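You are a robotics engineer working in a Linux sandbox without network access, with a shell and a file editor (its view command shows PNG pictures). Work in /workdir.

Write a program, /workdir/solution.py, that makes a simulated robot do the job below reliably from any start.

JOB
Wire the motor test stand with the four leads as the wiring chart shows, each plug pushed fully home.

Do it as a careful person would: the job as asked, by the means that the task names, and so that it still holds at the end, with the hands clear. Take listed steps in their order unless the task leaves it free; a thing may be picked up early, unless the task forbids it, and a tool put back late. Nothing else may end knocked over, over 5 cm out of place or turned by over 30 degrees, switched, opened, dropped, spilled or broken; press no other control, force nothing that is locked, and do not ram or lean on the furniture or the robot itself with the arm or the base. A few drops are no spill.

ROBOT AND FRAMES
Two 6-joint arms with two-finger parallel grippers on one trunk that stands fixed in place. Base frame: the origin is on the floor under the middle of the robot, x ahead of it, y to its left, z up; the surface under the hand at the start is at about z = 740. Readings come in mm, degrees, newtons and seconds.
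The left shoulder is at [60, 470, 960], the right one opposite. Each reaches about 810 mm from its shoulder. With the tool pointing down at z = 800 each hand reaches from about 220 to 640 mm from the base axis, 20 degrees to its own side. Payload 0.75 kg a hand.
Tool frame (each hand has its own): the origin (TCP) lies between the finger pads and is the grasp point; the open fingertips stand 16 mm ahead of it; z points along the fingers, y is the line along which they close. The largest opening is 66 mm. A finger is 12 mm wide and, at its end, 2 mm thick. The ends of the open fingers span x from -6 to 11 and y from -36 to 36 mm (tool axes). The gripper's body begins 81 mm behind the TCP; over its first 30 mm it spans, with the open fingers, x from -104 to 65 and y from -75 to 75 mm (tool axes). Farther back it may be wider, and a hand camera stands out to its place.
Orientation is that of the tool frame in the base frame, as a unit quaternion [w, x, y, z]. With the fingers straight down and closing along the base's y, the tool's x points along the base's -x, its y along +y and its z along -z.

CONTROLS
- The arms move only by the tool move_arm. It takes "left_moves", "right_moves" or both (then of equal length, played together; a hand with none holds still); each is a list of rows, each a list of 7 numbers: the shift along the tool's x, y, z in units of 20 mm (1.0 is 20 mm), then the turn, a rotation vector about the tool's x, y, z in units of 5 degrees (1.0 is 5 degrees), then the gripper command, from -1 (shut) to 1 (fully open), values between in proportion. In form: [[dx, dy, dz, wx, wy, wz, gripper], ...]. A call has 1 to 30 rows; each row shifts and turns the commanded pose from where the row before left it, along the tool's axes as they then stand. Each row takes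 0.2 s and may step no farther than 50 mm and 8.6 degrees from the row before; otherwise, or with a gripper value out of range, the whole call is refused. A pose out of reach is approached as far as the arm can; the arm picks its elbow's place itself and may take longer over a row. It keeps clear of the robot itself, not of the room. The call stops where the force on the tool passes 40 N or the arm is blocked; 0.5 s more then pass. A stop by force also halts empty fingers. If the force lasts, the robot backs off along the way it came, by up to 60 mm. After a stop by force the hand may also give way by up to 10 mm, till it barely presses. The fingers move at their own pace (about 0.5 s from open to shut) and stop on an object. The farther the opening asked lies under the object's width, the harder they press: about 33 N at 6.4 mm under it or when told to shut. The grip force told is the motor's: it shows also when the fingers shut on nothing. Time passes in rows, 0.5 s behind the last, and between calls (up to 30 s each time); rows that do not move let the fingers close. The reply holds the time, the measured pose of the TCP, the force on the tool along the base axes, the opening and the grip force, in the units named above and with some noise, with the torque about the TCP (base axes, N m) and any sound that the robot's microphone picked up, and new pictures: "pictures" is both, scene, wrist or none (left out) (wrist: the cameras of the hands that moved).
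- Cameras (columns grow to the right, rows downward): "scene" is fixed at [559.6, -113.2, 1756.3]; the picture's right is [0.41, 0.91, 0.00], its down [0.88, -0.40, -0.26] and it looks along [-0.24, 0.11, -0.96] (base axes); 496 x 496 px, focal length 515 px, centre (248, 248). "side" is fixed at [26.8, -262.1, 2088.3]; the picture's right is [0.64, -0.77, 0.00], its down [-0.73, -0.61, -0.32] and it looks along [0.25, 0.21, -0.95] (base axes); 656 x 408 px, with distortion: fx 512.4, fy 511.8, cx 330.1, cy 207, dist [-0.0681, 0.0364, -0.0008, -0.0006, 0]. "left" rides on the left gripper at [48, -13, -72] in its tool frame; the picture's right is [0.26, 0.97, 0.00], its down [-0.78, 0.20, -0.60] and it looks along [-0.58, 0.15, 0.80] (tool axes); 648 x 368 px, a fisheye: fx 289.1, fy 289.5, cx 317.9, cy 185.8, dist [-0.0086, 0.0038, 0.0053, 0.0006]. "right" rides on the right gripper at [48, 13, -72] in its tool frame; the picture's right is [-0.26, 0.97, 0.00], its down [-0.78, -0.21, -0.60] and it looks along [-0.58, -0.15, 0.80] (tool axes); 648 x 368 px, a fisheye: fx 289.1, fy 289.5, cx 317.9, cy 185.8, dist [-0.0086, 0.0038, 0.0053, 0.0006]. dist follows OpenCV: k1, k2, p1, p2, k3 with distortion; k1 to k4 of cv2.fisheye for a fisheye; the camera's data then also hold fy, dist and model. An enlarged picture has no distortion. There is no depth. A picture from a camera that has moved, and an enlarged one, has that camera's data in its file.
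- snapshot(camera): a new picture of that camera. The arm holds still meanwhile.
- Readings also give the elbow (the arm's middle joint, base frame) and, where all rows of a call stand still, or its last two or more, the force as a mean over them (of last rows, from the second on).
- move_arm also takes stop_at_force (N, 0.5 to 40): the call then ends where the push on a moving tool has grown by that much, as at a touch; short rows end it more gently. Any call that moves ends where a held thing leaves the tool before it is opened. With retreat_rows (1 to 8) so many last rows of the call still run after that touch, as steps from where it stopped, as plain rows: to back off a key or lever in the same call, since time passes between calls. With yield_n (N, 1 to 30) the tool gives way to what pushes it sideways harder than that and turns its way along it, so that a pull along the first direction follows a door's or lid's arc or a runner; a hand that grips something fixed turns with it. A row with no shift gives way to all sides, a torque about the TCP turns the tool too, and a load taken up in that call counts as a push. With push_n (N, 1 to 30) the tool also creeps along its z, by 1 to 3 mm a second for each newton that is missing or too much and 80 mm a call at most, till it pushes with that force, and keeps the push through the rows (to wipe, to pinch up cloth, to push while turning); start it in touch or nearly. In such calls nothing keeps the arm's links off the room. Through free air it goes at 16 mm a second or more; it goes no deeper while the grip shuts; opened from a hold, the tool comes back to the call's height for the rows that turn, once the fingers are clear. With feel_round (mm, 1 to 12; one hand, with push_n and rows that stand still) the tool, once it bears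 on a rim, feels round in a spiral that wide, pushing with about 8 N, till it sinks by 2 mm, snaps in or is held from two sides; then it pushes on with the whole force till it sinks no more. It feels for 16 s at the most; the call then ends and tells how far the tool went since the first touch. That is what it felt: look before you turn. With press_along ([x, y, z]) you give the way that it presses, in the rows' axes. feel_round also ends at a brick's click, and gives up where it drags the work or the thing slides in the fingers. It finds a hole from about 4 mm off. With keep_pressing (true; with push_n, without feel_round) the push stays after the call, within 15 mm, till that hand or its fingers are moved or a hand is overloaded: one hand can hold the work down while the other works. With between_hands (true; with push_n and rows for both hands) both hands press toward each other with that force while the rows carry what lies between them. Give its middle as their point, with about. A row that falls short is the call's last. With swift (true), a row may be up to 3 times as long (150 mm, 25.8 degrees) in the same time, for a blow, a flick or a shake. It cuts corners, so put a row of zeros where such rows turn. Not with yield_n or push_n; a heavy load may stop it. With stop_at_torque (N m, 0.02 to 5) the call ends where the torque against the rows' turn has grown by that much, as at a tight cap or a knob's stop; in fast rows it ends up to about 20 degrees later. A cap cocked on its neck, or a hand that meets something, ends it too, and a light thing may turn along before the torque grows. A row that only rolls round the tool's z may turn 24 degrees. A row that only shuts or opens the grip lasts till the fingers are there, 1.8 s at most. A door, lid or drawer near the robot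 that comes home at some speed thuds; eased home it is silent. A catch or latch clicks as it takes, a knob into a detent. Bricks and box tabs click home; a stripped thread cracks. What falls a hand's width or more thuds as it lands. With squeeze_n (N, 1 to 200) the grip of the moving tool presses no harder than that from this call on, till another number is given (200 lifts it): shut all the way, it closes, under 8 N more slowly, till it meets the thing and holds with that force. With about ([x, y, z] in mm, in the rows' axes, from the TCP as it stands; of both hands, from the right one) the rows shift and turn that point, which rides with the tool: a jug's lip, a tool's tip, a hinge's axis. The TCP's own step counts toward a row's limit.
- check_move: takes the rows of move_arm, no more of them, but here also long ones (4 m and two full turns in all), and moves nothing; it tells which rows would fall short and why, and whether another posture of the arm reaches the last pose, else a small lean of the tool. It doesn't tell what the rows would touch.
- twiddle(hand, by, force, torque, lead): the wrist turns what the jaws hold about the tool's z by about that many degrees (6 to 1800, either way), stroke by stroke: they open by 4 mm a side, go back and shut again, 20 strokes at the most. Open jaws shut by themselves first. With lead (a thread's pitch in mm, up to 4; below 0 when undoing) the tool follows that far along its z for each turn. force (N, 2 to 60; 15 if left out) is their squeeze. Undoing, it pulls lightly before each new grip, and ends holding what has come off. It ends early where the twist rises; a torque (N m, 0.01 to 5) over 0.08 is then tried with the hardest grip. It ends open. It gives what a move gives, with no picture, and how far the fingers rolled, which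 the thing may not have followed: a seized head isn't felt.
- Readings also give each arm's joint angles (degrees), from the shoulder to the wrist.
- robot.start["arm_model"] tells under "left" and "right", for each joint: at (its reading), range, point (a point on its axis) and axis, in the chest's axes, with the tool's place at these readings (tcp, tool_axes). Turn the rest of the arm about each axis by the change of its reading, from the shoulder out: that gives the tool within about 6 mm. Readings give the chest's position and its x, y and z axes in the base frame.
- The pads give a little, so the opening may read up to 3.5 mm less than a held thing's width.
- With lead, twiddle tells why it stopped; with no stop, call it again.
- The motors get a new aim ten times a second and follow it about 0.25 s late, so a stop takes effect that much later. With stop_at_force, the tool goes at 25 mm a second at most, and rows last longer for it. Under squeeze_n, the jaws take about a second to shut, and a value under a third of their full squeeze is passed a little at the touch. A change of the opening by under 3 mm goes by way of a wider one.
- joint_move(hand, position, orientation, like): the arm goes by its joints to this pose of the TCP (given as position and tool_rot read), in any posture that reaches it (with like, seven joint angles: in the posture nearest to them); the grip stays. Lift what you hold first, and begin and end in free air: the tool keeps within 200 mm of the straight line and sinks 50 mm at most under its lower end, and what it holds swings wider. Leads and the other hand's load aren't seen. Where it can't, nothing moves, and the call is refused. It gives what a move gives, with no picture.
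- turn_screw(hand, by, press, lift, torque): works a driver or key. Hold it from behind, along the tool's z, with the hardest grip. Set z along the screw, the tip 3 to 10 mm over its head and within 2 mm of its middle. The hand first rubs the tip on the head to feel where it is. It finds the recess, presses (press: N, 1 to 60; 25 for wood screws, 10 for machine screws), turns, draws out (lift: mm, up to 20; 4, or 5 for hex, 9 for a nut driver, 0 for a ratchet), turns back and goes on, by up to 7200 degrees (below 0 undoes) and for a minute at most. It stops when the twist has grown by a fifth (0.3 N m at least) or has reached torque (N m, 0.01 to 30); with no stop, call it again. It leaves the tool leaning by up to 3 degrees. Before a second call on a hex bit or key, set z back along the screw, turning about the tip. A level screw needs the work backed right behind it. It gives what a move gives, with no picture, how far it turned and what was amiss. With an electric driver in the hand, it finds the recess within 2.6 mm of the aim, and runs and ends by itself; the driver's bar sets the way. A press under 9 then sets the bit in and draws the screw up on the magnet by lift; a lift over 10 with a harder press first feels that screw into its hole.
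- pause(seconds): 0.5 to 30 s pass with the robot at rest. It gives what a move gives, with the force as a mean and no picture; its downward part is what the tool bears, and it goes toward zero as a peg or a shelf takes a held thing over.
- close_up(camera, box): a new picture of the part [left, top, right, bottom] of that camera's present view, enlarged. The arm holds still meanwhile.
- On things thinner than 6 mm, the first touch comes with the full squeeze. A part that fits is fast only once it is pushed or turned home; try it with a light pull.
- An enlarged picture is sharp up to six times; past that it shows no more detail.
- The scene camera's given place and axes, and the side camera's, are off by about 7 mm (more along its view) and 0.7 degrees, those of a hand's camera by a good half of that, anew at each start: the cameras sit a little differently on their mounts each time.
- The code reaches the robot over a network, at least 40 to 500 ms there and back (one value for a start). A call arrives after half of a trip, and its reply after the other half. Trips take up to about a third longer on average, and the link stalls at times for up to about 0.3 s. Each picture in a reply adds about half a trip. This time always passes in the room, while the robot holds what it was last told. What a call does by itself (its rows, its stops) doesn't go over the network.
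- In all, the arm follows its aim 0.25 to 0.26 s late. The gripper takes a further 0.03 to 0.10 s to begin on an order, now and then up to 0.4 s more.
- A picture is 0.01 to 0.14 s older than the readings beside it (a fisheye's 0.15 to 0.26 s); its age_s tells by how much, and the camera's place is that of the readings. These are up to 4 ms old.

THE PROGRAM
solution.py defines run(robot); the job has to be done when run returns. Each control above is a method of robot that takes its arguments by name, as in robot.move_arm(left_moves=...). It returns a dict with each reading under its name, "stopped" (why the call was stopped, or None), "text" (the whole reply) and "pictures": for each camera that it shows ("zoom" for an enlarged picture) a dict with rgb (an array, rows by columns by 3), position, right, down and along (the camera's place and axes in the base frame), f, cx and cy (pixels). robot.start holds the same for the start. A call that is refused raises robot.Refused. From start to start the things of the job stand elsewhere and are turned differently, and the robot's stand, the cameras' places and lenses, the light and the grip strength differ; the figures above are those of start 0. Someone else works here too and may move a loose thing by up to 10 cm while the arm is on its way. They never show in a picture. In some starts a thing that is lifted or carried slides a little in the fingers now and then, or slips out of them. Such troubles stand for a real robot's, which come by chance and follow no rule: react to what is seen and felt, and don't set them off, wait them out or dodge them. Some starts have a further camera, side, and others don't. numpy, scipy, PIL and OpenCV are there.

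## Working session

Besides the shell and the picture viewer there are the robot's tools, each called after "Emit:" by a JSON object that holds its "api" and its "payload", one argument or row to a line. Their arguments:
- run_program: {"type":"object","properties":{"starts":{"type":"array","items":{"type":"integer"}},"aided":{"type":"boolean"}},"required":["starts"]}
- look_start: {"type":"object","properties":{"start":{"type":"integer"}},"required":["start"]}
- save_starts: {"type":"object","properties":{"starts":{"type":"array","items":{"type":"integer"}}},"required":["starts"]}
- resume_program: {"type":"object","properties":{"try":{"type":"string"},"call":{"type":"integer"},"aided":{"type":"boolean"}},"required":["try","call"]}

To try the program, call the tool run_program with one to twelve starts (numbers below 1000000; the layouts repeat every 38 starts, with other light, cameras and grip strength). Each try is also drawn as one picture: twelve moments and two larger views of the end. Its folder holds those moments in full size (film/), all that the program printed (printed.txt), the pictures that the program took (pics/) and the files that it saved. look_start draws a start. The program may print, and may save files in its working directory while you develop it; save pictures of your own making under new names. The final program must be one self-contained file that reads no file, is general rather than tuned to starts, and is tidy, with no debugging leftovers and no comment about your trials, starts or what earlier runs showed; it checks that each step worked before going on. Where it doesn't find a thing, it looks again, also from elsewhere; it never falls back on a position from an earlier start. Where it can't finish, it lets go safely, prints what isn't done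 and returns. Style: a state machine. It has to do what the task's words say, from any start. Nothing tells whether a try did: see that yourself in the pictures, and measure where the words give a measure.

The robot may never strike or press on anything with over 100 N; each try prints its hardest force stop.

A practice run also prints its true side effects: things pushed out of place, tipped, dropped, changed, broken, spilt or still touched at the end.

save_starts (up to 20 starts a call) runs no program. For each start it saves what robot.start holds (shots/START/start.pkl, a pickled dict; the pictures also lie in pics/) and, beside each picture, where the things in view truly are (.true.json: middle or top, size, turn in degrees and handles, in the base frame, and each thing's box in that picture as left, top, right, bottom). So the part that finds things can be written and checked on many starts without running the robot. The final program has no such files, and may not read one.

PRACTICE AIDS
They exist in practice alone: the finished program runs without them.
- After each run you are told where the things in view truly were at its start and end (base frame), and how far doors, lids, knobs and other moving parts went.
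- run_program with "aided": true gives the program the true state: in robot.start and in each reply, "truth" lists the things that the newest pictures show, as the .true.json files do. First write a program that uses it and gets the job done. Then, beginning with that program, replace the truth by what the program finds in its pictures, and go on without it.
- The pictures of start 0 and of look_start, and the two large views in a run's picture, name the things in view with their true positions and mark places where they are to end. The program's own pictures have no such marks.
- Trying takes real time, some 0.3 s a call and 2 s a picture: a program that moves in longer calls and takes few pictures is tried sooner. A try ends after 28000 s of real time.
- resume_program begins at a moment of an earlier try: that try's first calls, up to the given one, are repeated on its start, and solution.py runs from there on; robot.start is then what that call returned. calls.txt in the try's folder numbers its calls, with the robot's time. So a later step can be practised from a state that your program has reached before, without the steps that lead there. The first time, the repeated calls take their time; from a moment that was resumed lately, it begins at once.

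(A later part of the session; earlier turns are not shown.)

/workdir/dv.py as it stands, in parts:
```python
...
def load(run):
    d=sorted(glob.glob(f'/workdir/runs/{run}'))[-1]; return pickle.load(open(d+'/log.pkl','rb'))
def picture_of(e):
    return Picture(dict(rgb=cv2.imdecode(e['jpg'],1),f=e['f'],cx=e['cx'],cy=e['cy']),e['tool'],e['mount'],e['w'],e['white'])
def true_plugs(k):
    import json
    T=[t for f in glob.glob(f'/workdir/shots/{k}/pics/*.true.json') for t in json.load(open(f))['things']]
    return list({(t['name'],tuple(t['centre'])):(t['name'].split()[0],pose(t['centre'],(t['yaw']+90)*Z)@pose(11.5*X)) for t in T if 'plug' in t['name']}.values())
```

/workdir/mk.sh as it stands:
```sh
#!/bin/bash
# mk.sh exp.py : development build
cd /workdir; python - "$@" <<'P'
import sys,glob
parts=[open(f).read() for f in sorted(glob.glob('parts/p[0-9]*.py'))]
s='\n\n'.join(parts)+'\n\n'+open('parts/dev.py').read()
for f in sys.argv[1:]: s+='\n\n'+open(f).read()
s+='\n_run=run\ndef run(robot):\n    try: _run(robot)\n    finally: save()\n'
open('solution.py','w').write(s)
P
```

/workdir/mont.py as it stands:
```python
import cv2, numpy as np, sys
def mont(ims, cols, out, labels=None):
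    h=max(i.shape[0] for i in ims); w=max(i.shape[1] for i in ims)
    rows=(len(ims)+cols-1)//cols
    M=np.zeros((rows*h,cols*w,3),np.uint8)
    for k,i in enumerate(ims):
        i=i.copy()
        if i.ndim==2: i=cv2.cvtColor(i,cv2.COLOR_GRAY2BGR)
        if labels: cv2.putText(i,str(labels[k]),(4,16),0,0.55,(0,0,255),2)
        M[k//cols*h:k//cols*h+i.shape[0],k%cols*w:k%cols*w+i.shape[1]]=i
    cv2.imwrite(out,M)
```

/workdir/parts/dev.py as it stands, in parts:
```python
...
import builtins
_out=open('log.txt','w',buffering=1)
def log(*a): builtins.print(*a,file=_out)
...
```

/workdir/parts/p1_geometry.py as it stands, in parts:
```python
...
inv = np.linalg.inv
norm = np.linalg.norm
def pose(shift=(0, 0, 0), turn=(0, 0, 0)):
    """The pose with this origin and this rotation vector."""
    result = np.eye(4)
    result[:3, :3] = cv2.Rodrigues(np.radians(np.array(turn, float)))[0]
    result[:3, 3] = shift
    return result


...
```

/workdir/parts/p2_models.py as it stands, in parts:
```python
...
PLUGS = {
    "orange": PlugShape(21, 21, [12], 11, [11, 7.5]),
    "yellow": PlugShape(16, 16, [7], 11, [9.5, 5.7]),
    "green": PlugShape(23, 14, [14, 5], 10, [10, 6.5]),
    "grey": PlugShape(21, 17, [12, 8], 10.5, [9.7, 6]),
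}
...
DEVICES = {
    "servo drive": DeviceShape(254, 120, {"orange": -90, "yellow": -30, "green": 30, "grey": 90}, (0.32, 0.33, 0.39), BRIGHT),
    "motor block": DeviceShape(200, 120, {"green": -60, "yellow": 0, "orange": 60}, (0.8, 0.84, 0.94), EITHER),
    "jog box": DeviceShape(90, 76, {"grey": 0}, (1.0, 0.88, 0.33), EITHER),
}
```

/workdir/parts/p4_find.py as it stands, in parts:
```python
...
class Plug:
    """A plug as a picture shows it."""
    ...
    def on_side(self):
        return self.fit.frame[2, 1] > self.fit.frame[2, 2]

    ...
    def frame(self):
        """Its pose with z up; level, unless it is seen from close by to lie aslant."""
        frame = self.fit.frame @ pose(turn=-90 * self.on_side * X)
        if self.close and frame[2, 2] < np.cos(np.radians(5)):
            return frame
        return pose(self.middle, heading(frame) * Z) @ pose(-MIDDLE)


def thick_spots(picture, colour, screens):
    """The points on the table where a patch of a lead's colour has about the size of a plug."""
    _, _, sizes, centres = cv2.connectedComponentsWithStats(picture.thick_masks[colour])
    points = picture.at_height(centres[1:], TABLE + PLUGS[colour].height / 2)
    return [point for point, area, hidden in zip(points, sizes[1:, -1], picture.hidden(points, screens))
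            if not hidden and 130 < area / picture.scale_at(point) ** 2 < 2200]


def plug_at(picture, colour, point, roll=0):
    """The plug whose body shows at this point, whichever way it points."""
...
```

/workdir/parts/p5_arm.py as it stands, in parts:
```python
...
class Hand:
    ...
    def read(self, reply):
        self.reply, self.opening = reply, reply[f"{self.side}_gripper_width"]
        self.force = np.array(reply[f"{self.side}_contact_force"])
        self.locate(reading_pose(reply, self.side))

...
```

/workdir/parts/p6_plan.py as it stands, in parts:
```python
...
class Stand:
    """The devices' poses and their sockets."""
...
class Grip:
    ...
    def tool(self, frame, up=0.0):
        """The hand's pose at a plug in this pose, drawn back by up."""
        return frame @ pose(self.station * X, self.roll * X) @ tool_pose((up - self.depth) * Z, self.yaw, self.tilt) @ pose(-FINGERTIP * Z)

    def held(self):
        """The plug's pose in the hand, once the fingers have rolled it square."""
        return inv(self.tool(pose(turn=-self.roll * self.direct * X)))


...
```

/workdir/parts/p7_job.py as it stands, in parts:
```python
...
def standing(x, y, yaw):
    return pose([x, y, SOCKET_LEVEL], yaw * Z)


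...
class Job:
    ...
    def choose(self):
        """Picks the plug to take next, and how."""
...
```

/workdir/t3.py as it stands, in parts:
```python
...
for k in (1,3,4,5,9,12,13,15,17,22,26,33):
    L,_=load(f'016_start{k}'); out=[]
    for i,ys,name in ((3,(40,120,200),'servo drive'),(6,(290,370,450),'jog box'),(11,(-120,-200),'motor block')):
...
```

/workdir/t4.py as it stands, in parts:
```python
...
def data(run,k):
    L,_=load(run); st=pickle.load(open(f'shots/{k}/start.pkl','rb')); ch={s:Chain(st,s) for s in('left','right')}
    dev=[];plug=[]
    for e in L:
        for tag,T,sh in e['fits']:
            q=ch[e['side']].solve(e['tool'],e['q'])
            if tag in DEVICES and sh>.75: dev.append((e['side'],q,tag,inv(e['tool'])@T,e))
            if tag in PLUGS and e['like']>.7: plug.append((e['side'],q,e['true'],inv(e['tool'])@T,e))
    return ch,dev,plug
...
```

```bash
cd /workdir; cat parts/p7_job.py
```

```text
# ---------------------------------------------------------------------------- the job

HOME_DEPTH = 0.2
"""A plug is home when its shoulder has got this far, in its socket's axes."""


def standing(x, y, yaw):
    return pose([x, y, SOCKET_LEVEL], yaw * Z)


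def calibrate(hands, devices, views):
    """Finds the joints' offsets and the devices' poses that agree best with all views of the devices."""
    def misfit(values):
        offsets, places = dict(zip(hands, values[:12].reshape(2, 6))), dict(zip(devices, values[12:].reshape(-1, 3)))
        errors = [inv(standing(*places[name])) @ hand.chain.forward(joints + offsets[hand])[0] @ seen for name, hand, joints, seen in views]
        return np.r_[np.ravel([np.r_[error[:3, 3] / 2, turn_of(error) / 0.6] for error in errors]), values[:12] / np.tile([0.7] * 3 + [3] * 3, 2)]

    start = np.r_[np.zeros(12), np.ravel([(*frame[:2, 3], heading(frame)) for frame in devices.values()])]
    values = least_squares(misfit, start, loss="soft_l1", f_scale=2).x
    log("calibrated", values, "rms", np.sqrt((misfit(values) ** 2).mean()), len(views))  # dev
    for hand, offsets in zip(hands, values[:12].reshape(2, 6)):
        hand.offsets = offsets
        hand.read(hand.reply)
    return {name: standing(*each) for name, each in zip(devices, values[12:].reshape(-1, 3))}


class Job:
    """The state machine. Each state is a method that returns the next one; finish returns None."""

    def __init__(self, robot):
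        self.hands = [Hand(robot, side) for side in ("left", "right")]
        self.hand = self.stand = self.grip = self.held = self.device = self.leads = None
        self.plugs, self.plans = [], {}
        self.searches = self.surveys = self.checks = self.misses = 0
        self.fresh = False

    def run(self):
        state = self.prepare
        for _ in range(600):
            log("STATE", state.__name__)  # dev
            state = state()
            if state is None:
                return
        self.finish()

    # ------------------------------------------------------------------------ helpers

    def park(self, hand):
        hand.set_opening(FULL_OPENING)
        hand.swing(view_pose([275, 370 * hand.sign, TABLE], 400, 0, -13))

    def use(self, hand):
        """Makes this the working hand, and takes the other out of the way."""
        if self.hand not in (None, hand):
            self.park(self.hand)
        self.hand = hand

    def view(self, hand, centre, distance, yaw, tilt, radius):
        self.use(hand)
        hand.set_opening(FULL_OPENING)
        hand.swing(view_pose(centre, distance, yaw, tilt))
        return hand.look(centre, radius)

    def rise(self):
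        """Takes the open hand straight up, to where it can swing freely."""
        hand = self.hand
        hand.move(hand.chain.drawn_in(moved(hand.tool, max(0, TABLE + 150 - hand.tool[2, 3]) * Z)))

    def holding(self):
        return self.hand.opening > (2.0 if self.grip.station == BOOT_STATION else self.grip.plug.size[0] - 6)

    def socket_for(self, plug):
        """The free socket on this plug's side of its lead, or None."""
        free = [socket for socket in self.stand.pair(plug.colour) if not socket.home]
        twins = [each for each in self.plugs if each.colour == plug.colour and each is not plug]
        on_left = plug.middle[1] > twins[0].middle[1] if twins else heading(plug.frame) > 0
        return free[-1 if on_left else 0] if free else None

    def postponement(self, grip):
        """Free plugs go first, and leads that won't come to lie over other plugs; a begun lead is finished."""
        right, left = self.stand.pair(grip.plug.colour)
        buried = sum(right.frame[1, 3] - 40 < plug.middle[1] < left.frame[1, 3] + 40 and plug.middle[0] > self.stand.front - 140
                     for plug in self.plugs if plug.colour != grip.plug.colour)
        order = -2 if right.home or left.home else buried + norm(left.frame[:3, 3] - right.frame[:3, 3]) / 300
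        return order + max(0, grip.hindrance - 1.5) + 2 * grip.socket.setbacks + 0.3 * (not grip.direct) - 1.0 * grip.plug.close

    def see_socket(self, radius=0):
        """Measures the held plug and the device. Gives the plug's tip in the socket's axes, or None."""
        socket, hand, shape = self.grip.socket, self.hand, PLUGS[self.grip.plug.colour]
        picture = hand.look(place(hand.tool @ self.held, (5 + radius) * X), 50 + radius)
        plug = fit_held(picture, socket.colour, self.held)
        device = fit_device(picture, socket.device, self.device, radius, shape.screens(plug.frame, 1.5))
        if device.share() < 0.6:
            device = fit_device(picture, socket.device, self.device, 20, shape.screens(plug.frame, 1.5))
        show(picture, [plug, device], "both")  # dev
        if plug.share() < 0.4 or device.share() < 0.5:
            return None
        self.held, self.device = inv(picture.tool) @ plug.frame, device.frame
        log("REL", self.tip(), turn_of(inv(self.device) @ plug.frame), "held", self.held[:3, 3], turn_of(inv(self.grip.held()) @ self.held))  # dev
        return self.tip()

    def tip(self):
        """The held plug's tip in the socket's axes."""
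        return place(inv(self.device @ self.grip.socket.on_device) @ self.hand.tool @ self.held, PLUGS[self.grip.plug.colour].tip_length * X)

    def tool_for(self, tip):
        """The hand's pose that has the plug in line with the socket, with its tip here."""
        return self.device @ self.grip.socket.on_device @ pose(tip - PLUGS[self.grip.plug.colour].tip_length * X) @ inv(self.held)

    def inspect(self, socket):
        """Looks at a socket and notes whether its plug is home; one that is only partly in is to be taken again."""
        colour, centre = socket.colour, place(socket.frame, -5 * X)
        for distance, yaw in ((190, 0), (230, 20), (230, -20)):
            hand = max(self.hands, key=lambda each: each.chain.spare_reach(view_pose(centre, distance, yaw, 10)) + 60 * (each is self.hand))
            picture = self.view(hand, centre, distance, yaw, 10, 60)
            device = fit_device(picture, socket.device, self.stand.devices[socket.device], 15, PLUGS[colour].screens(socket.frame, 3)[:1])
            starts = [device.frame @ socket.on_device @ pose(depth * X) for depth in (1, -3, -7)]
            plug = max((Plug(colour, fit_plug(picture, colour, start, (8, 0.5, 0.2, 1, 1, 1)), picture, True) for start in starts), key=Plug.quality)
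            depth = (inv(device.frame) @ plug.fit.frame)[0, 3]
            show(picture, [plug.fit, device], f"inspect {colour} {depth:.2f} {plug.likeness:.2f}")  # dev
            there = device.share() > 0.6 and plug.likeness > 0.4 and plug.fit.share() > 0.4
            socket.home = there and depth > HOME_DEPTH - 0.7
            if socket.home:
                return
        socket.setbacks += 1
        self.fresh = False
        if there:
            self.plugs.append(plug)

    # ------------------------------------------------------------------------ states

    def prepare(self):
        """Both hands go aside, take the table's colour and find their cameras' true places."""
        for hand in self.hands:
            self.park(hand)
        for hand in self.hands:
            hand.white = np.median(hand.look([320, 330 * hand.sign, TABLE], 80).rgb.reshape(-1, 3), axis=0)
            for yaw in (30, -30, 0):
                if hand.find_fingers():
                    break
                self.view(hand, [320, 330 * hand.sign, TABLE], 300, yaw, -13, 80)
        return self.find_devices

    def find_devices(self):
        """Searches the far side of the table, then views each device from several sides."""
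        self.searches += 1
        found, views = {}, []

        def search(hand, picture, name, expected, radius):
            fit = fit_device(picture, name, expected, radius)
            if fit.share() > 0.65 and has_paint(picture, name, fit.frame):
                show(picture, fit, name)  # dev
                views.append((name, hand, hand.joints, inv(picture.tool) @ fit.frame))
                if name not in found or fit.gain() > found[name].gain():
                    found[name] = fit

        def best(name):
            return standing(*found[name].frame[:2, 3], heading(found[name].frame))

        row = 505 + (0, 60, -60)[self.searches - 1]
        for hand, y in itertools.product(self.hands, (370, 120)):
            picture = self.view(hand, [row - 25, y * hand.sign, TABLE + 20], 390, 0, 12, 165)
            for name, aside in itertools.product(DEVICES, (-80, 0, 80)):
                search(hand, picture, name, standing(row, y * hand.sign + aside, 0), 55)
        views.clear()
        for hand, name, (yaw, tilt, distance) in itertools.product(self.hands[::-1], list(found), ((0, 20, 280), (35, 32, 330), (-35, 32, 330))):
            centre = place(best(name), (15, 0, 20))
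            if centre[1] * hand.sign > -200 and hand.chain.posture(view_pose(centre, distance, yaw, tilt)) is not None:
                search(hand, self.view(hand, centre, distance, yaw, tilt, DEVICES[name].width / 2 + 45), name, best(name), 65)
        views = [(name, hand, joints, seen) for name, hand, joints, seen in views
                 if norm((hand.chain.forward(joints)[0] @ seen - best(name))[:2, 3]) < 45]
        if len({name for name, *_ in views}) < len(DEVICES):
            return self.find_devices if self.searches < 3 else self.finish
        self.stand = Stand(calibrate(self.hands, {name: best(name) for name in found}, views))
        return self.survey

    def survey(self):
        """Looks over the whole table for the loose plugs; after a fruitless look, from other places."""
        aside, yaw = ((0, 0), (50, 25), (-50, -25))[self.surveys % 3]
        far, screens, seen, leads = self.stand.front - 55, self.stand.screens(), [], []
        for hand in sorted(self.hands, key=lambda each: each is not self.hand):
            for x, y, tilt in ((far, 120, 8), (275, 120, -13), (far, 370, 8), (275, 370, -13)):
                picture = self.view(hand, [x, y * hand.sign + aside, TABLE], 400, yaw, tilt, 160)
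                grid = corners(np.arange(x - 130, min(x + 130, self.stand.front), 3), y * hand.sign + aside + np.arange(-150, 150, 3), [TABLE + 4])
                grid = grid[picture.shows(grid) & ~picture.hidden(grid, screens)]
                leads += [(colour, grid[picture.values(picture.masks[colour], grid) > 0.6, :2]) for colour in PLUGS]
                here = [plug_at(picture, colour, point) for colour in PLUGS if not all(socket.home for socket in self.stand.pair(colour))
                        for point in thick_spots(picture, colour, screens) if 160 < point[0] < self.stand.front + 60 and abs(point[1]) < 600]
                show(picture, [plug.fit for plug in here], "survey")  # dev
                seen += [plug for plug in here if plug.likeness > (0.45 if self.surveys else 0.6)]
        self.plugs, self.leads, self.fresh = [], leads, True
        for plug in sorted(seen, key=Plug.quality, reverse=True):
            alike = [each for each in self.plugs if each.colour == plug.colour]
            room = sum(not socket.home for socket in self.stand.pair(plug.colour))
            if len(alike) < room and all(norm((each.middle - plug.middle)[:2]) > 30 for each in alike):
                self.plugs.append(plug)
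        self.surveys += 1
        log("PLUGS", *[f"\n     {p.colour} {p.middle} {heading(p.frame):.0f} {p.likeness:.2f}" for p in self.plugs])  # dev
        return self.choose

    def choose(self):
        """Picks the plug to take next, and how."""
        if all(socket.home for socket in self.stand.sockets):
            return self.check
        wanted = [(plug, self.socket_for(plug)) for plug in self.plugs]
        wanted = [(plug, socket, socket.setbacks) for plug, socket in wanted if socket and socket.setbacks < 9]
        self.plans = {key: self.plans[key] if key in self.plans else best_grip(self.stand, self.hands, *key[:2]) for key in wanted}
        grip = min(filter(None, self.plans.values()), key=self.postponement, default=None)
        log_plans(self, grip)  # dev
        if grip is None:
            return self.survey if self.surveys < 5 else self.check
        if not grip.direct and not self.fresh and not grip.plug.close:
            return self.survey
        self.grip = grip
        return self.grasp if grip.plug.close else self.approach

    def approach(self):
        """Looks at the chosen plug from close above it."""
        plug, hand = self.grip.plug, self.grip.hand
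        yaw = hand.chain.bearing(plug.middle)
        tilt = next((tilt for tilt in (-10, 0, 10, 20) if hand.chain.spare_reach(view_pose(plug.middle, 270, yaw, tilt)) > 10), 30)
        seen = plug_near(self.view(hand, plug.middle, 270, yaw, tilt, 80), plug, 75, self.stand.screens())
        self.plugs.remove(plug)
        if seen is None:
            return self.survey if self.surveys < 5 else self.choose
        self.plugs.append(seen)
        return self.choose

    def grasp(self):
        """Brings the fingers round the plug, looking on the way, and shuts them."""
        grip, hand, plug = self.grip, self.grip.hand, self.grip.plug
        self.use(hand)
        self.fresh, self.misses = False, 0
        for each in self.plugs:
            each.close = False
        hand.set_opening(next((wide for wide in (52, 42) if self.stand.clearance(grip.tool(plug.frame, 45), wide) > 8), grip.opening))
        if not (hand.swing(grip.tool(plug.frame, 125)) and hand.move(grip.tool(plug.frame, 45))):
            return self.let_go
        seen = plug_near(hand.look(plug.middle, 45), plug, 20, self.stand.screens())
        if seen is None or norm(seen.middle - plug.middle) > 15 or seen.frame[:3, 0] @ plug.frame[:3, 0] < 0.95:
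            return self.let_go
        frame = seen.frame
        if not (hand.open_to(grip.opening) and hand.move(grip.tool(frame, 14)) and hand.move(grip.tool(frame))):
            return self.let_go
        if grip.station != BOOT_STATION:
            closer = plug_near(hand.look(seen.middle, 40), seen, 0, [])
            frame = closer.frame if closer and norm(closer.middle - seen.middle) < 6 else frame
        if norm(hand.tool[:3, 3] - grip.tool(frame)[:3, 3]) > 1.3:
            hand.move(grip.tool(frame))
        log("GRASP error", (inv(frame) @ hand.tool)[:3, 3] - grip.tool(np.eye(4))[:3, 3])  # dev
        hand.open_to(0)
        if not self.holding() or hand.opening > (13 if grip.station == BOOT_STATION else plug.size[0] + (1.5 if grip.direct else 6)):
            return self.let_go
        self.held = inv(hand.tool) @ frame
        if not grip.direct:
            return self.lay_down
        self.held = grip.held() @ pose((inv(grip.tool(frame)) @ hand.tool)[:3, 3] * (1, 0, 1))
        self.device = self.stand.devices[grip.socket.device]
        return self.push if norm(self.tip()[1:]) < 7 and self.tip()[0] > -3 else self.carry

    def carry(self):
        """Lifts the plug, and takes it to its socket along the front of the devices."""
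        hand, grip = self.hand, self.grip
        lifted = moved(hand.tool, (grip.tool(grip.plug.frame, 62) - grip.tool(grip.plug.frame))[:3, 3] - 10 * grip.plug.frame[:3, 0])
        if not hand.move(hand.chain.drawn_in(lifted)) or not self.holding():
            return self.let_go
        picture = hand.look(place(hand.tool @ self.held, MIDDLE), 40)
        fit = fit_held(picture, grip.plug.colour, self.held)
        show(picture, fit, "held")  # dev
        if fit.share() < 0.4:
            return self.lay_down
        self.held = inv(picture.tool) @ fit.frame
        log("HELD", turn_of(inv(grip.held()) @ self.held), (inv(grip.held()) @ self.held)[:3, 3])  # dev
        if not self.fits_socket():
            return self.lay_down
        clear = moved(hand.tool, min(0, self.stand.front - 65 - hand.tool[0, 3]) * X)
        if not hand.move(clear, hand.chain.drawn_in(self.tool_for(np.array([-42, 0, 34])))) or not self.holding():
            return self.lay_down
        return self.align

    def fits_socket(self):
        """Whether the hand can push the plug home, as it now holds it."""
        tool = self.tool_for((PLUGS[self.grip.plug.colour].tip_length + 1) * X)
        return self.hand.chain.posture(tool) is not None and self.stand.clearance(tool, self.hand.opening) > 1 and tool[2, 2] < -0.66

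    def align(self):
        """Lines the plug up before its socket. The last stretch goes along the axis, so that all joints lead that way."""
        if self.see_socket(15) is None or not self.fits_socket():
            return self.lay_down
        if not all(self.hand.move(self.tool_for(-gap * X)) and self.holding() for gap in (24, 8)):
            return self.lay_down
        return self.push

    def push(self):
        """Creeps into the socket and on, till the plug has snapped in and goes no farther."""
        hand, length = self.hand, PLUGS[self.grip.plug.colour].tip_length
        aim = np.array([(0, 0), (0, 0), (1, 0), (-1, 0), (0, 1), (0, -1)][self.misses])
        tip, stalls, snapped = self.see_socket(), 0, False
        for _ in range(50):
            if tip is None or (tip[0] > -2.5 and norm(tip[1:] - aim) > 3.5):
                break
            inside, before = tip[0] > 2.5, tip[0]
            step = 2 if tip[0] < -4.5 else 1.2 if tip[0] < -2 else 1.4 if inside else 0.7
            target = self.tool_for(np.r_[tip[0] + step, tip[1:] if inside else aim])
            stopped = not hand.creep(target, place(self.held, length * X))
            snapped |= "snap" in hand.reply["text"]
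            if not self.holding():
                return self.let_go
            tip = self.see_socket() if self.tip()[0] > -4 else self.tip()
            if tip is not None:
                stalls = stalls + 1 if tip[0] - before < 0.3 else 0
                pressing = -hand.force @ self.device[:3, 0]
                if tip[0] > length + HOME_DEPTH and stalls >= (1 if snapped else 3):
                    return self.release
                if stopped or pressing > 33 or stalls >= (14 if inside else 6):
                    break
        if self.tip()[0] > length - 3:
            return self.release
        self.misses += 1
        hand.relax()
        hand.move(moved(hand.tool, -(self.tip()[0] + 26) * self.device[:3, 0]))
        return self.align if self.misses < 6 and self.holding() else self.lay_down

    def release(self):
        """Lets go of a plug in its socket, and makes sure that it is home."""
        hand, grip = self.hand, self.grip
        hand.relax()
        hand.open_to(grip.plug.size[0] + 14)
        hand.move(moved(hand.tool, 30 * Z - 8 * X))
        self.rise()
        self.plugs.remove(grip.plug)
        self.inspect(grip.socket)
        self.surveys = 0
        return self.choose

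    def lay_down(self):
        """Puts the held plug where it is easier to take; one that lay on its side is rolled over."""
        hand, grip = self.hand, self.grip
        if not self.holding():
            return self.let_go
        leads = KDTree(np.concatenate([points for colour, points in self.leads if colour != grip.plug.colour] + [np.zeros((1, 2))]))
        frame = resting_place(self.stand, self.hands, grip, self.held, leads)
        if frame is None:
            return self.let_go
        log("LAY at", frame[:3, 3], heading(frame))  # dev
        tool = frame @ inv(self.held)
        tool = moved(tool, max(0, TABLE + 1 - place(tool, hand_points(hand.opening))[:, 2].min()) * Z)
        start = moved(hand.tool, -15 * (hand.tool @ self.held)[:3, 0] + 22 * Z)
        hand.move(start, moved(tool, max(25, start[2, 3] - tool[2, 3]) * Z), moved(tool, 1 * Z))
        hand.open_to(grip.opening)
        self.rise()
        grip.socket.setbacks += 1
        grip.plug.fit.frame = frame
        self.grip = grip
        return self.approach

    def let_go(self):
        """After a grip that failed or a plug that slipped out: opens, rises and looks again."""
        self.hand.open_to(max(self.grip.opening, self.hand.opening))
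        self.rise()
        self.grip.socket.setbacks += 1
        self.surveys = 0
        return self.approach if self.grip.plug in self.plugs else self.survey

    def check(self):
        """Looks at all sockets once more, as later work may have pulled a plug out."""
        self.checks += 1
        done = [socket for socket in self.stand.sockets if socket.home]
        for socket in sorted(done, key=lambda each: -each.frame[1, 3] * self.hand.sign):
            self.inspect(socket)
        self.surveys = 0
        return self.finish if all(socket.home for socket in done) or self.checks > 3 else self.choose

    def finish(self):
        if self.hand:
            self.park(self.hand)
        if self.stand is None:
            print("Not done: the devices were not all found, so no lead is plugged in.")
            return None
        for socket in self.stand.sockets:
            if not socket.home:
                print(f"Not done: the {socket.colour} plug is not home in the {socket.device}.")
        if all(socket.home for socket in self.stand.sockets):
            print("All eight plugs are home.")
        return None


def run(robot):
    Job(robot).run()
```

```bash
cd /workdir; cat > t6.py <<'E'
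exec(open('dv.py').read())
exec(open('parts/dev.py').read().replace("open('log.txt','w',buffering=1)","sys.stdout"))
show=lambda *a:None
class R: pass
for k,dx,ys in ((1,479,(47,-262,272)),(15,470,(105,-205,330)),(17,529,(145,-165,374)),(3,480,(100,-210,325))):
    r=R(); r.start=pickle.load(open(f'shots/{k}/start.pkl','rb')); J=Job(r); J.stand=Stand({n:standing(dx,y,0) for n,y in zip(DEVICES,ys)})
    L,_=load(f'016_start{k}'); seen=[]; tp=true_plugs(k)
    for i in (2,3,6,7,10,11,14,15):
        pic=picture_of(L[i])
        seen+=[plug_at(pic,c,p) for c in PLUGS for p in thick_spots(pic,c,[]) if 150<p[0]<560]
    for c,T in tp:
        p=max([s for s in seen if s.colour==c and norm(s.fit.frame[:2,3]-T[:2,3])<60],key=Plug.quality)
        C=T@inv(p.frame); pic=p.picture; import copy; pic=copy.copy(pic); pic.tool,pic.camera=C@pic.tool,C@pic.camera; pic.eye=pic.camera[:3,3]; p.fit.frame=C@p.fit.frame
        J.plugs.append(Plug(c,p.fit,pic))
    t=time.time(); print(k,J.choose().__name__,time.time()-t)
E
python t6.py; cat ov.py
```

```text
  plan orange [404.   8. 750.] -> servo 0 right direct st -17 op 29 dep 6.8 roll 0 tilt 20 yaw 0 hind 0.0 cost 0.5 post 1.5 
  plan orange [ 404. -386.  750.] -> motor 0 right direct st -17 op 35 dep 6.8 roll 0 tilt 20 yaw 0 hind 0.0 cost 0.0 post 1.5 
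  PLAN grey [356. 256. 748.] -> jog b 0 left direct st -17 op 35 dep 4.8 roll 0 tilt 20 yaw 0 hind 0.0 cost 0.0 post 1.4 
  plan grey [453. -85. 748.] -> servo 0 left direct st -26 op 29 dep -0.1 roll 14 tilt 34 yaw 0 hind 0.0 cost 8.2 post 1.4 
  plan yellow [202. 134. 748.] -> servo 0 left direct st -17 op 24 dep -0.1 roll 21 tilt 15 yaw 0 hind 0.0 cost 5.5 post 2.9 
  plan yellow [ 326. -346.  748.] -> motor 0 right direct st -13 op 24 dep 4.3 roll 0 tilt 20 yaw 0 hind 0.0 cost 0.9 post 2.9 
  plan green [425. 136. 747.] -> servo 0 left direct st -17 op 37 dep 3.3 roll 0 tilt 20 yaw 0 hind 0.0 cost 0.1 post 3.3 
  plan green [ 286. -461.  747.] -> motor 0 right direct st -17 op 37 dep 3.3 roll 0 tilt 20 yaw 0 hind 0.0 cost 0.0 post 3.3 
1 approach 0.7622756958007812
  plan orange [450. 137. 750.] -> servo 0 left SHIFT st -42 op 17 dep 6.2 roll -26 tilt 0 yaw 0 hind 0.0 cost 13.0 post 0.8 
  plan orange [ 437. -259.  750.] -> motor 0 right direct st -17 op 29 dep 1.6 roll 21 tilt 15 yaw 0 hind 0.0 cost 4.6 post 0.5 
  PLAN grey [360. 444. 748.] -> jog b 0 left direct st -17 op 35 dep 4.8 roll 0 tilt 20 yaw 0 hind 0.0 cost 0.0 post 0.5 
  plan grey [364.  89. 748.] -> servo 0 left direct st -17 op 35 dep 4.8 roll 0 tilt 20 yaw 0 hind 0.0 cost 0.0 post 0.5 
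  plan yellow [198. 120. 748.] -> servo 0 left direct st -17 op 24 dep -0.1 roll 21 tilt 15 yaw 0 hind 6.5 cost 12.0 post 7.0 
  plan yellow [ 306. -364.  748.] -> motor 0 right direct st -17 op 30 dep 4.3 roll 0 tilt 20 yaw 0 hind 0.0 cost 0.0 post 1.9 
  plan green [192. 388. 747.] -> servo 0 left SHIFT st -42 op 17 dep 2.3 roll 26 tilt 0 yaw 0 hind 0.0 cost 12.8 post 4.6 
  plan green [ 226. -226.  747.] -> motor 0 right direct st -17 op 31 dep 0.0 roll -14 tilt 10 yaw 0 hind 0.0 cost 5.8 post 4.3 
15 approach 1.4987986087799072
  plan orange [478. 128. 750.] -> servo 0 left direct st -17 op 29 dep 4.9 roll -7 tilt 20 yaw 0 hind 0.0 cost 1.6 post 1.5 
  plan orange [ 469. -268.  750.] -> motor 0 right direct st -17 op 35 dep 6.8 roll 0 tilt 20 yaw 0 hind 0.0 cost 0.0 post 1.5 
  PLAN grey [401. 410. 748.] -> jog b 0 left direct st -17 op 35 dep 4.8 roll 0 tilt 20 yaw 0 hind 0.0 cost 0.0 post 1.5 
  plan grey [462.  61. 753.] -> servo 0 left direct st -17 op 35 dep 0.3 roll 0 tilt 20 yaw 0 hind 0.4 cost 1.0 post 1.5 
  plan yellow [458. 256. 748.] -> servo 0 left direct st -17 op 30 dep 4.3 roll 0 tilt 20 yaw 0 hind 0.0 cost 0.0 post 3.9 
  plan yellow [ 325. -221.  748.] -> motor 0 right direct st -17 op 30 dep 4.3 roll 0 tilt 20 yaw 0 hind 0.0 cost 0.0 post 3.9 
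  plan green [338. 436. 747.] -> servo 0 left direct st -17 op 37 dep 3.3 roll 0 tilt 20 yaw 0 hind 0.0 cost 0.0 post 3.3 
  plan green [ 392. -177.  747.] -> motor 0 right direct st -17 op 37 dep 3.3 roll 0 tilt 20 yaw 0 hind 0.0 cost 0.0 post 3.3 
17 approach 0.23849177360534668
  PLAN orange [343.  89. 751.] -> servo 0 left direct st -17 op 35 dep 6.8 roll 0 tilt 20 yaw 0 hind 0.0 cost 0.0 post 0.5 
  plan orange [ 369. -306.  750.] -> motor 0 right direct st -17 op 35 dep 2.3 roll 0 tilt 20 yaw 0 hind 0.6 cost 1.2 post 0.5 
  plan grey [400. 233. 748.] -> jog b 0 left direct st -17 op 35 dep 4.8 roll 0 tilt 20 yaw 0 hind 0.0 cost 0.0 post 1.4 
  plan grey [ 337. -117.  748.] -> servo 0 left direct st -17 op 35 dep -0.3 roll 0 tilt 27 yaw 0 hind 0.2 cost 1.3 post 1.4 
  plan yellow [270. 149. 748.] -> servo 0 left direct st -17 op 30 dep 4.3 roll 0 tilt 20 yaw 0 hind 0.0 cost 0.0 post 1.9 
  plan yellow [ 364. -335.  770.] -> motor 0 right direct st -13 op 30 dep 4.3 roll 0 tilt 20 yaw 0 hind 1.3 cost 1.7 post 1.9 
  plan green [402. 152. 747.] -> servo 0 left direct st -17 op 37 dep -1.2 roll 0 tilt 20 yaw 0 hind 1.0 cost 2.6 post 3.3 
  plan green [ 292. -453.  747.] -> motor 0 right direct st -17 op 37 dep 3.3 roll 0 tilt 20 yaw 0 hind 0.0 cost 0.0 post 3.3 
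3 approach 0.18656325340270996
import sys,glob,cv2
from mont import mont
run=sys.argv[1]; a=int(sys.argv[2]) if len(sys.argv)>2 else 0; b=int(sys.argv[3]) if len(sys.argv)>3 else 9999; size=int(sys.argv[4]) if len(sys.argv)>4 else 380
d=sorted(glob.glob(f'/workdir/runs/{run}'))[-1]
fs=[f for f in sorted(glob.glob(d+'/o/*.jpg')) if a<=int(f.split('/')[-1].split('_')[0])<=b and (len(sys.argv)<6 or sys.argv[5] in f)]
mont([cv2.resize(cv2.imread(f),(size,size),interpolation=cv2.INTER_AREA) for f in fs],min(len(fs),1600//size),'/workdir/v/a.png',[f.split('/')[-1][:-4] for f in fs]); print(d,len(fs))
```

```bash
cd /workdir; ./mk.sh; python -c "import ast;ast.parse(open('solution.py').read())"; wc solution.py
```

```text
 1402  8768 72888 solution.py
```

Emit:
{"api": "run_program", "payload": {
  "starts": [0,9]
}}

```text
start 0: the program crashed; ended at 167 s after 60 calls; force stops 0; side effects: none; picture: runs/019_start0/film.png
truly, at the start (base frame, mm): orange lead middle [419.0, -125.0, 745.0]; orange plug middle [414.0, 78.0, 750.0], turned 1.0 degrees; orange plug middle [420.0, -328.0, 750.0], turned -179.0 degrees; grey lead middle [350.0, 179.0, 744.0]; grey plug middle [418.0, 349.0, 748.0], turned -23.0 degrees; grey plug middle [272.0, 15.0, 748.0], turned 150.0 degrees; yellow lead middle [307.0, -104.0, 743.0]; yellow plug middle [401.0, 129.0, 748.0], turned -31.0 degrees; yellow plug middle [237.0, -347.0, 748.0], turned 164.0 degrees; green lead middle [311.0, -19.0, 744.0]; green plug middle [281.0, 292.0, 747.0], turned 4.0 degrees; green plug middle [323.0, -330.0, 747.0], turned 175.0 degrees; wiring chart middle [736.0, -4.0, 873.0], turned -90.0 degrees
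truly, at the end (base frame, mm): orange lead middle [419.0, -125.0, 745.0]; orange plug middle [414.0, 78.0, 750.0], turned 1.0 degrees; orange plug middle [420.0, -328.0, 750.0], turned -179.0 degrees; grey lead middle [350.0, 179.0, 744.0]; grey plug middle [418.0, 349.0, 748.0], turned -23.0 degrees; grey plug middle [272.0, 15.0, 748.0], turned 150.0 degrees; yellow lead middle [307.0, -104.0, 743.0]; yellow plug middle [401.0, 129.0, 748.0], turned -31.0 degrees; yellow plug middle [237.0, -347.0, 748.0], turned 164.0 degrees; green lead middle [311.0, -19.0, 744.0]; green plug middle [281.0, 292.0, 747.0], turned 4.0 degrees; green plug middle [323.0, -330.0, 747.0], turned 175.0 degrees; wiring chart middle [736.0, -4.0, 873.0], turned -90.0 degrees
Traceback (most recent call last):
  File "solution.py", line 1401, in run
    try: _run(robot)
         ~~~~^^^^^^^
  File "solution.py", line 1365, in run
    Job(robot).run()
    ~~~~~~~~~~~~~~^^
  File "solution.py", line 1017, in run
    state = state()
  File "solution.py", line 1198, in approach
    seen = plug_near(self.view(hand, plug.middle, 270, yaw, tilt, 80), plug, 75, self.stand.screens())
  File "solution.py", line 561, in plug_near
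    show(picture, best.fit, f"{colour} {best.likeness:.2f}{' on side' * best.on_side}")  # dev
                                                           ~~~~~~~~~~~^~~~~~~~~~~~~~
TypeError: can't multiply sequence by non-int of type 'numpy.bool'

start 9: the program crashed; ended at 199 s after 65 calls; force stops 0; side effects: none; picture: runs/019_start9/film.png
truly, at the start (base frame, mm): orange lead middle [433.0, -62.0, 745.0]; orange plug middle [455.0, 140.0, 750.0], turned -8.0 degrees; orange plug middle [428.0, -265.0, 750.0], turned -177.0 degrees; grey lead middle [362.0, 140.0, 744.0]; grey plug middle [340.0, 321.0, 748.0], turned 10.0 degrees; grey plug middle [368.0, -42.0, 748.0], turned -179.0 degrees; yellow lead middle [330.0, -37.0, 743.0]; yellow plug middle [310.0, 213.0, 748.0], turned 11.0 degrees; yellow plug middle [317.0, -289.0, 748.0], turned 176.0 degrees; green lead middle [398.0, -81.0, 743.0]; green plug middle [410.0, 231.0, 747.0], turned -2.0 degrees; green plug middle [384.0, -393.0, 747.0], turned 177.0 degrees
truly, at the end (base frame, mm): orange lead middle [433.0, -62.0, 745.0]; orange plug middle [455.0, 140.0, 750.0], turned -8.0 degrees; orange plug middle [428.0, -265.0, 750.0], turned -177.0 degrees; grey lead middle [362.0, 140.0, 744.0]; grey plug middle [340.0, 321.0, 748.0], turned 10.0 degrees; grey plug middle [368.0, -42.0, 748.0], turned -179.0 degrees; yellow lead middle [330.0, -37.0, 743.0]; yellow plug middle [310.0, 213.0, 748.0], turned 11.0 degrees; yellow plug middle [317.0, -289.0, 748.0], turned 176.0 degrees; green lead middle [398.0, -81.0, 743.0]; green plug middle [410.0, 231.0, 747.0], turned -2.0 degrees; green plug middle [384.0, -393.0, 747.0], turned 177.0 degrees; wiring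 chart middle [778.0, 140.0, 873.0], turned -89.0 degrees
Traceback (most recent call last):
  File "solution.py", line 1401, in run
    try: _run(robot)
         ~~~~^^^^^^^
  File "solution.py", line 1365, in run
    Job(robot).run()
    ~~~~~~~~~~~~~~^^
  File "solution.py", line 1017, in run
    state = state()
  File "solution.py", line 1198, in approach
    seen = plug_near(self.view(hand, plug.middle, 270, yaw, tilt, 80), plug, 75, self.stand.screens())
  File "solution.py", line 561, in plug_near
    show(picture, best.fit, f"{colour} {best.likeness:.2f}{' on side' * best.on_side}")  # dev
                                                           ~~~~~~~~~~~^~~~~~~~~~~~~~
TypeError: can't multiply sequence by non-int of type 'numpy.bool'
```

```bash
cd /workdir; cat runs/019_start0/log.txt | cut -c1-220 | tail -80; sed -i "s/' on side' \* best.on_side/' on side' * int(best.on_side)/" parts/p4_find.py; sed -i 's/return self.fit.frame\[2, 1\] > self.fit.frame\[2, 2\]/return bool(self.fit.frame[2, 1] > self.fit.frame[2, 2])/' parts/p4_find.py; ./mk.sh
```

```text
STATE prepare
   5.1 l at [ 311.2  369.2 1066.5] err [ 1.4 -0.8 -2.1] F [ 9.5 -3.3  3.3] w 66.0 g 0.0  
   9.9 r at [ 309.2 -368.6 1067. ] err [-0.6  1.4 -1.6] F [7.7 4.3 4.2] w 66.0 g 0.1  
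  [1] fingers: share 0.96 n 114 cost 0.5 [ 310.1  369.6 1063.5] hd 179.7 [-178.    -0.2]
  [3] fingers: share 0.98 n 114 cost 1.7 [ 308.2 -368.1 1064.3] hd 179.9 [178.5  -0.1]
STATE find_devices
   14.2 l at [ 375.1  371.8 1064.2] err [-1.8  1.8  1. ] F [ 9.6 -1.9  4.5] w 66.0 g 0.0  
  [4] jog box: share 0.94 n 162 cost 1.7 [478.1 328.2 775. ] hd -0.7 [1.8 1.1]
  [4] jog box: share 0.94 n 162 cost 3.0 [478.1 328.1 774.9] hd -0.9 [1.4 1.1]
   21.9 l at [ 377.2  119.7 1056.9] err [ 0.3 -0.3 -6.3] F [-8.1 11.4 -6. ] w 66.0 g 0.1  
  [5] servo drive: share 0.68 n 419 cost 0.6 [482.7  43.4 775.4] hd -1.0 [ 1. -0.]
  [5] servo drive: share 0.88 n 465 cost 1.3 [484.  103.5 776.2] hd -0.6 [ 1.7 -0.3]
   29.2 l at [ 309.4  368.2 1068.7] err [-0.4 -1.8  0.1] F [ 8.2 -4.4  2.5] w 66.0 g 0.1  
   31.2 r at [ 376.6 -371.3 1063.8] err [-0.3 -1.3  0.6] F [9.9 1.6 4.1] w 66.0 g 0.1  
  [6] motor block: share 0.65 n 288 cost 6.5 [ 483.3 -241.7  755.6] hd 2.5 [-3.2 -2.5]
   38.8 r at [ 375.7 -119.9 1057.9] err [-1.2  0.1 -5.3] F [ -8.4 -11.   -6.4] w 66.0 g 0.1  
  [7] motor block: share 0.91 n 345 cost 1.3 [ 490.6 -226.5  784. ] hd 2.1 [-2.4  0.5]
   43.5 r at [ 371.9   13.1 1002.2] err [2.  0.2 0.4] F [1.4 2.  3.5] w 66.0 g 0.0  
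  [8] servo drive: share 0.88 n 435 cost 1.3 [486.8  87.3 778.5] hd 2.0 [-3.2 -1.9]
   49.4 r at [ 422.8 -225.4  987.2] err [1.1 0.6 0.4] F [9.3 8.7 2. ] w 66.0 g 0.3  
  [9] motor block: share 0.90 n 434 cost 0.8 [ 484.1 -225.5  777.5] hd 2.5 [-3.1  0.9]
   55.5 r at [ 369.  -314.9 1002.9] err [-1.   0.4  1.1] F [7.2 4.6 2.9] w 66.0 g 0.0  
  [10] motor block: share 0.91 n 403 cost 1.1 [ 476.1 -221.6  769.8] hd 2.9 [-3.5  0.5]
   63.0 r at [ 382.2 -195.9  993.7] err [ 12.2 -61.4  -8.1] F [-6.  -9.5 -2.7] w 66.0 g 0.0  
   66.4 r at [ 370.9 -135.2  997. ] err [ 0.9 -0.7 -4.8] F [ -6.6 -11.3  -2.6] w 66.0 g 0.1  
  [11] motor block: share 0.91 n 410 cost 0.6 [ 488.1 -223.3  786.8] hd 1.8 [-2.3  0.6]
   73.5 r at [ 311.2 -369.5 1068.1] err [ 1.4  0.5 -0.5] F [8.2 5.4 4.3] w 66.0 g 0.0  
   77.1 l at [408.8 329.4 987.2] err [-0.4  1.5  0.4] F [2.  0.3 4.2] w 66.0 g 0.0  
  [12] jog box: share 0.97 n 279 cost 0.4 [481.4 325.8 776.2] hd -1.1 [1.7 1. ]
   82.2 l at [ 367.   235.1 1000.4] err [-0.3 -0.1 -1.4] F [-4.3  8.8 -2.2] w 66.0 g 0.0  
  [13] jog box: share 0.96 n 269 cost 0.2 [485.1 327.3 782.9] hd -0.6 [1.4 0.2]
   89.8 l at [366.  379.8 993. ] err [ -1.3 -36.2  -8.8] F [ 7.7 -2.3  2.3] w 66.0 g 0.1  
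   92.2 l at [ 367.1  414.7 1003.4] err [-0.2 -1.3  1.6] F [ 7.6 -1.9  1.7] w 66.0 g 0.0  
  [14] jog box: share 0.99 n 265 cost 0.4 [475.  319.8 772.8] hd -1.5 [1.5 1.2]
   99.6 l at [431.8 245.3 998.6] err [ 16.7 142.   11.8] F [-8.6  6.8 -3.4] w 66.0 g 0.1  
   104.0 l at [415.6 106.  978.6] err [ 0.5  2.7 -8.2] F [-8.4 10.7 -2.3] w 66.0 g 0.1  
  [15] servo drive: share 0.89 n 436 cost 0.3 [484.8 101.7 777.1] hd -0.7 [ 1.8 -0.6]
   110.9 l at [ 369.2  193.2 1004.8] err [-0.7 -0.5  3. ] F [ 6.6 -9.3  1.5] w 66.0 g 0.0  
  [16] servo drive: share 0.90 n 422 cost 0.5 [481.8 100.1 773.8] hd -0.8 [ 2.3 -0.5]
calibrated [  -0.49   -0.15    0.45    1.01   -1.32    0.76   -0.51    0.13    0.26    1.55   -1.69    2.36  483.95  320.97    0.28  485.35   96.12    0.17  485.59 -214.58   -0.2 ] rms 0.5392367340089703 9
STATE survey
   118.3 l at [ 344.4  120.  1056.6] err [ 0.7  0.  -2.7] F [-6.5 11.7 -6.3] w 66.0 g 0.0  
   121.5 l at [ 311.5  119.5 1069.1] err [ 1.7 -0.5  0.5] F [-10.4  10.   -6.4] w 66.0 g 0.0  
   129.1 l at [ 344.2  361.  1060.1] err [ 0.5 -9.   0.9] F [ 7.1 -6.1  3.8] w 66.0 g 0.0  
   130.2 l at [ 342.2  369.4 1058.4] err [-1.5 -0.6 -0.9] F [ 7.3 -4.5  5. ] w 66.0 g 0.1  
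   133.0 l at [ 309.7  368.9 1066.7] err [-0.1 -1.1 -1.9] F [-8.2  1.8 -4.3] w 66.0 g 0.0  
   134.8 l at [ 309.9  369.5 1067.3] err [ 0.1 -0.5 -1.3] F [ 0.1 -1.8 -5.7] w 66.0 g 0.2  
   140.2 r at [ 340.9 -123.2 1055.5] err [-2.8 -3.2 -3.7] F [ -6.8 -10.8  -5.4] w 66.0 g 0.1  
   143.5 r at [ 311.4 -118.6 1069.5] err [1.6 1.4 0.9] F [ -8.5 -10.9  -7.3] w 66.0 g 0.0  
   150.9 r at [ 345.1 -362.5 1060.5] err [1.4 7.5 1.3] F [8.7 4.7 4.6] w 66.0 g 0.2  
   151.9 r at [ 343.4 -369.3 1059.2] err [-0.3  0.7  0. ] F [7.8 4.1 3.7] w 66.0 g 0.1  
   154.9 r at [ 307.8 -371.3 1067.8] err [-2.  -1.3 -0.8] F [-8.5 -1.6 -5.2] w 66.0 g 0.1  
PLUGS 
     green [287.25 287.02 744.38] 94 0.97 
     green [ 331.17 -327.15  744.79] -95 0.96 
     orange [420.1   73.79 749.  ] 91 0.97 
     orange [ 427.32 -324.32  749.21] -89 0.98 
     yellow [ 246.21 -343.94  747.91] -106 0.93 
     yellow [404.28 125.53 743.34] 60 0.95 
     grey [282.29  24.54 733.65] -122 0.91 
     grey [419.41 345.74 751.  ] 68 0.81
STATE choose
  plan green [287. 287. 744.] -> servo 0 left direct st -17 op 37 dep 3.3 roll 0 tilt 20 yaw 0 hind 0.0 cost 0.0 post 3.3 
  plan green [ 331. -327.  745.] -> motor 0 right direct st -17 op 37 dep 3.3 roll 0 tilt 20 yaw 0 hind 0.0 cost 0.0 post 3.3 
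  plan orange [420.  74. 749.] -> servo 0 right direct st -17 op 35 dep 3.9 roll -7 tilt 27 yaw 0 hind 0.0 cost 1.5 post 0.5 
  plan orange [ 427. -324.  749.] -> motor 0 right direct st -17 op 35 dep 6.8 roll 0 tilt 20 yaw 0 hind 0.0 cost 0.1 post 0.5 
  plan yellow [ 246. -344.  748.] -> motor 0 right direct st -17 op 30 dep 3.2 roll 0 tilt 34 yaw 0 hind 0.0 cost 0.9 post 1.9 
  plan yellow [404. 126. 743.] -> servo 0 left direct st -17 op 30 dep 4.3 roll 0 tilt 20 yaw 0 hind 0.0 cost 0.0 post 1.9 
  PLAN grey [282.  25. 734.] -> servo 0 left direct st -17 op 35 dep 4.8 roll 0 tilt 20 yaw 0 hind 0.0 cost 0.0 post 0.4 
  plan grey [419. 346. 751.] -> jog b 0 left direct st -17 op 35 dep 4.8 roll 0 tilt 20 yaw 0 hind 0.0 cost 0.0 post 0.4 
STATE approach
   156.9 r at [ 309.6 -370.2 1068.1] err [-0.2 -0.2 -0.5] F [-6.5 -2.  -3.8] w 66.0 g 0.1  
   163.7 l at [341.   80.6 973.8] err [48.4 76.8 43.2] F [-8.5 13.1 -3.2] w 66.0 g 0.1  
   166.1 l at [294.7   6.1 925.2] err [ 2.1  2.3 -5.4] F [-9.2 17.5 -2.7] w 66.0 g 0.1  
```

```bash
cd /workdir; python - <<'E'
s=open('parts/p7_job.py').read()
s=s.replace("self.held = grip.held() @ pose((inv(grip.tool(frame)) @ hand.tool)[:3, 3] * (1, 0, 1))","self.held = pose((inv(hand.tool) @ grip.tool(frame))[:3, 3] * (1, 0, 1)) @ grip.held()")
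open('parts/p7_job.py','w').write(s)
E
./mk.sh
```

```text
(no output)
```

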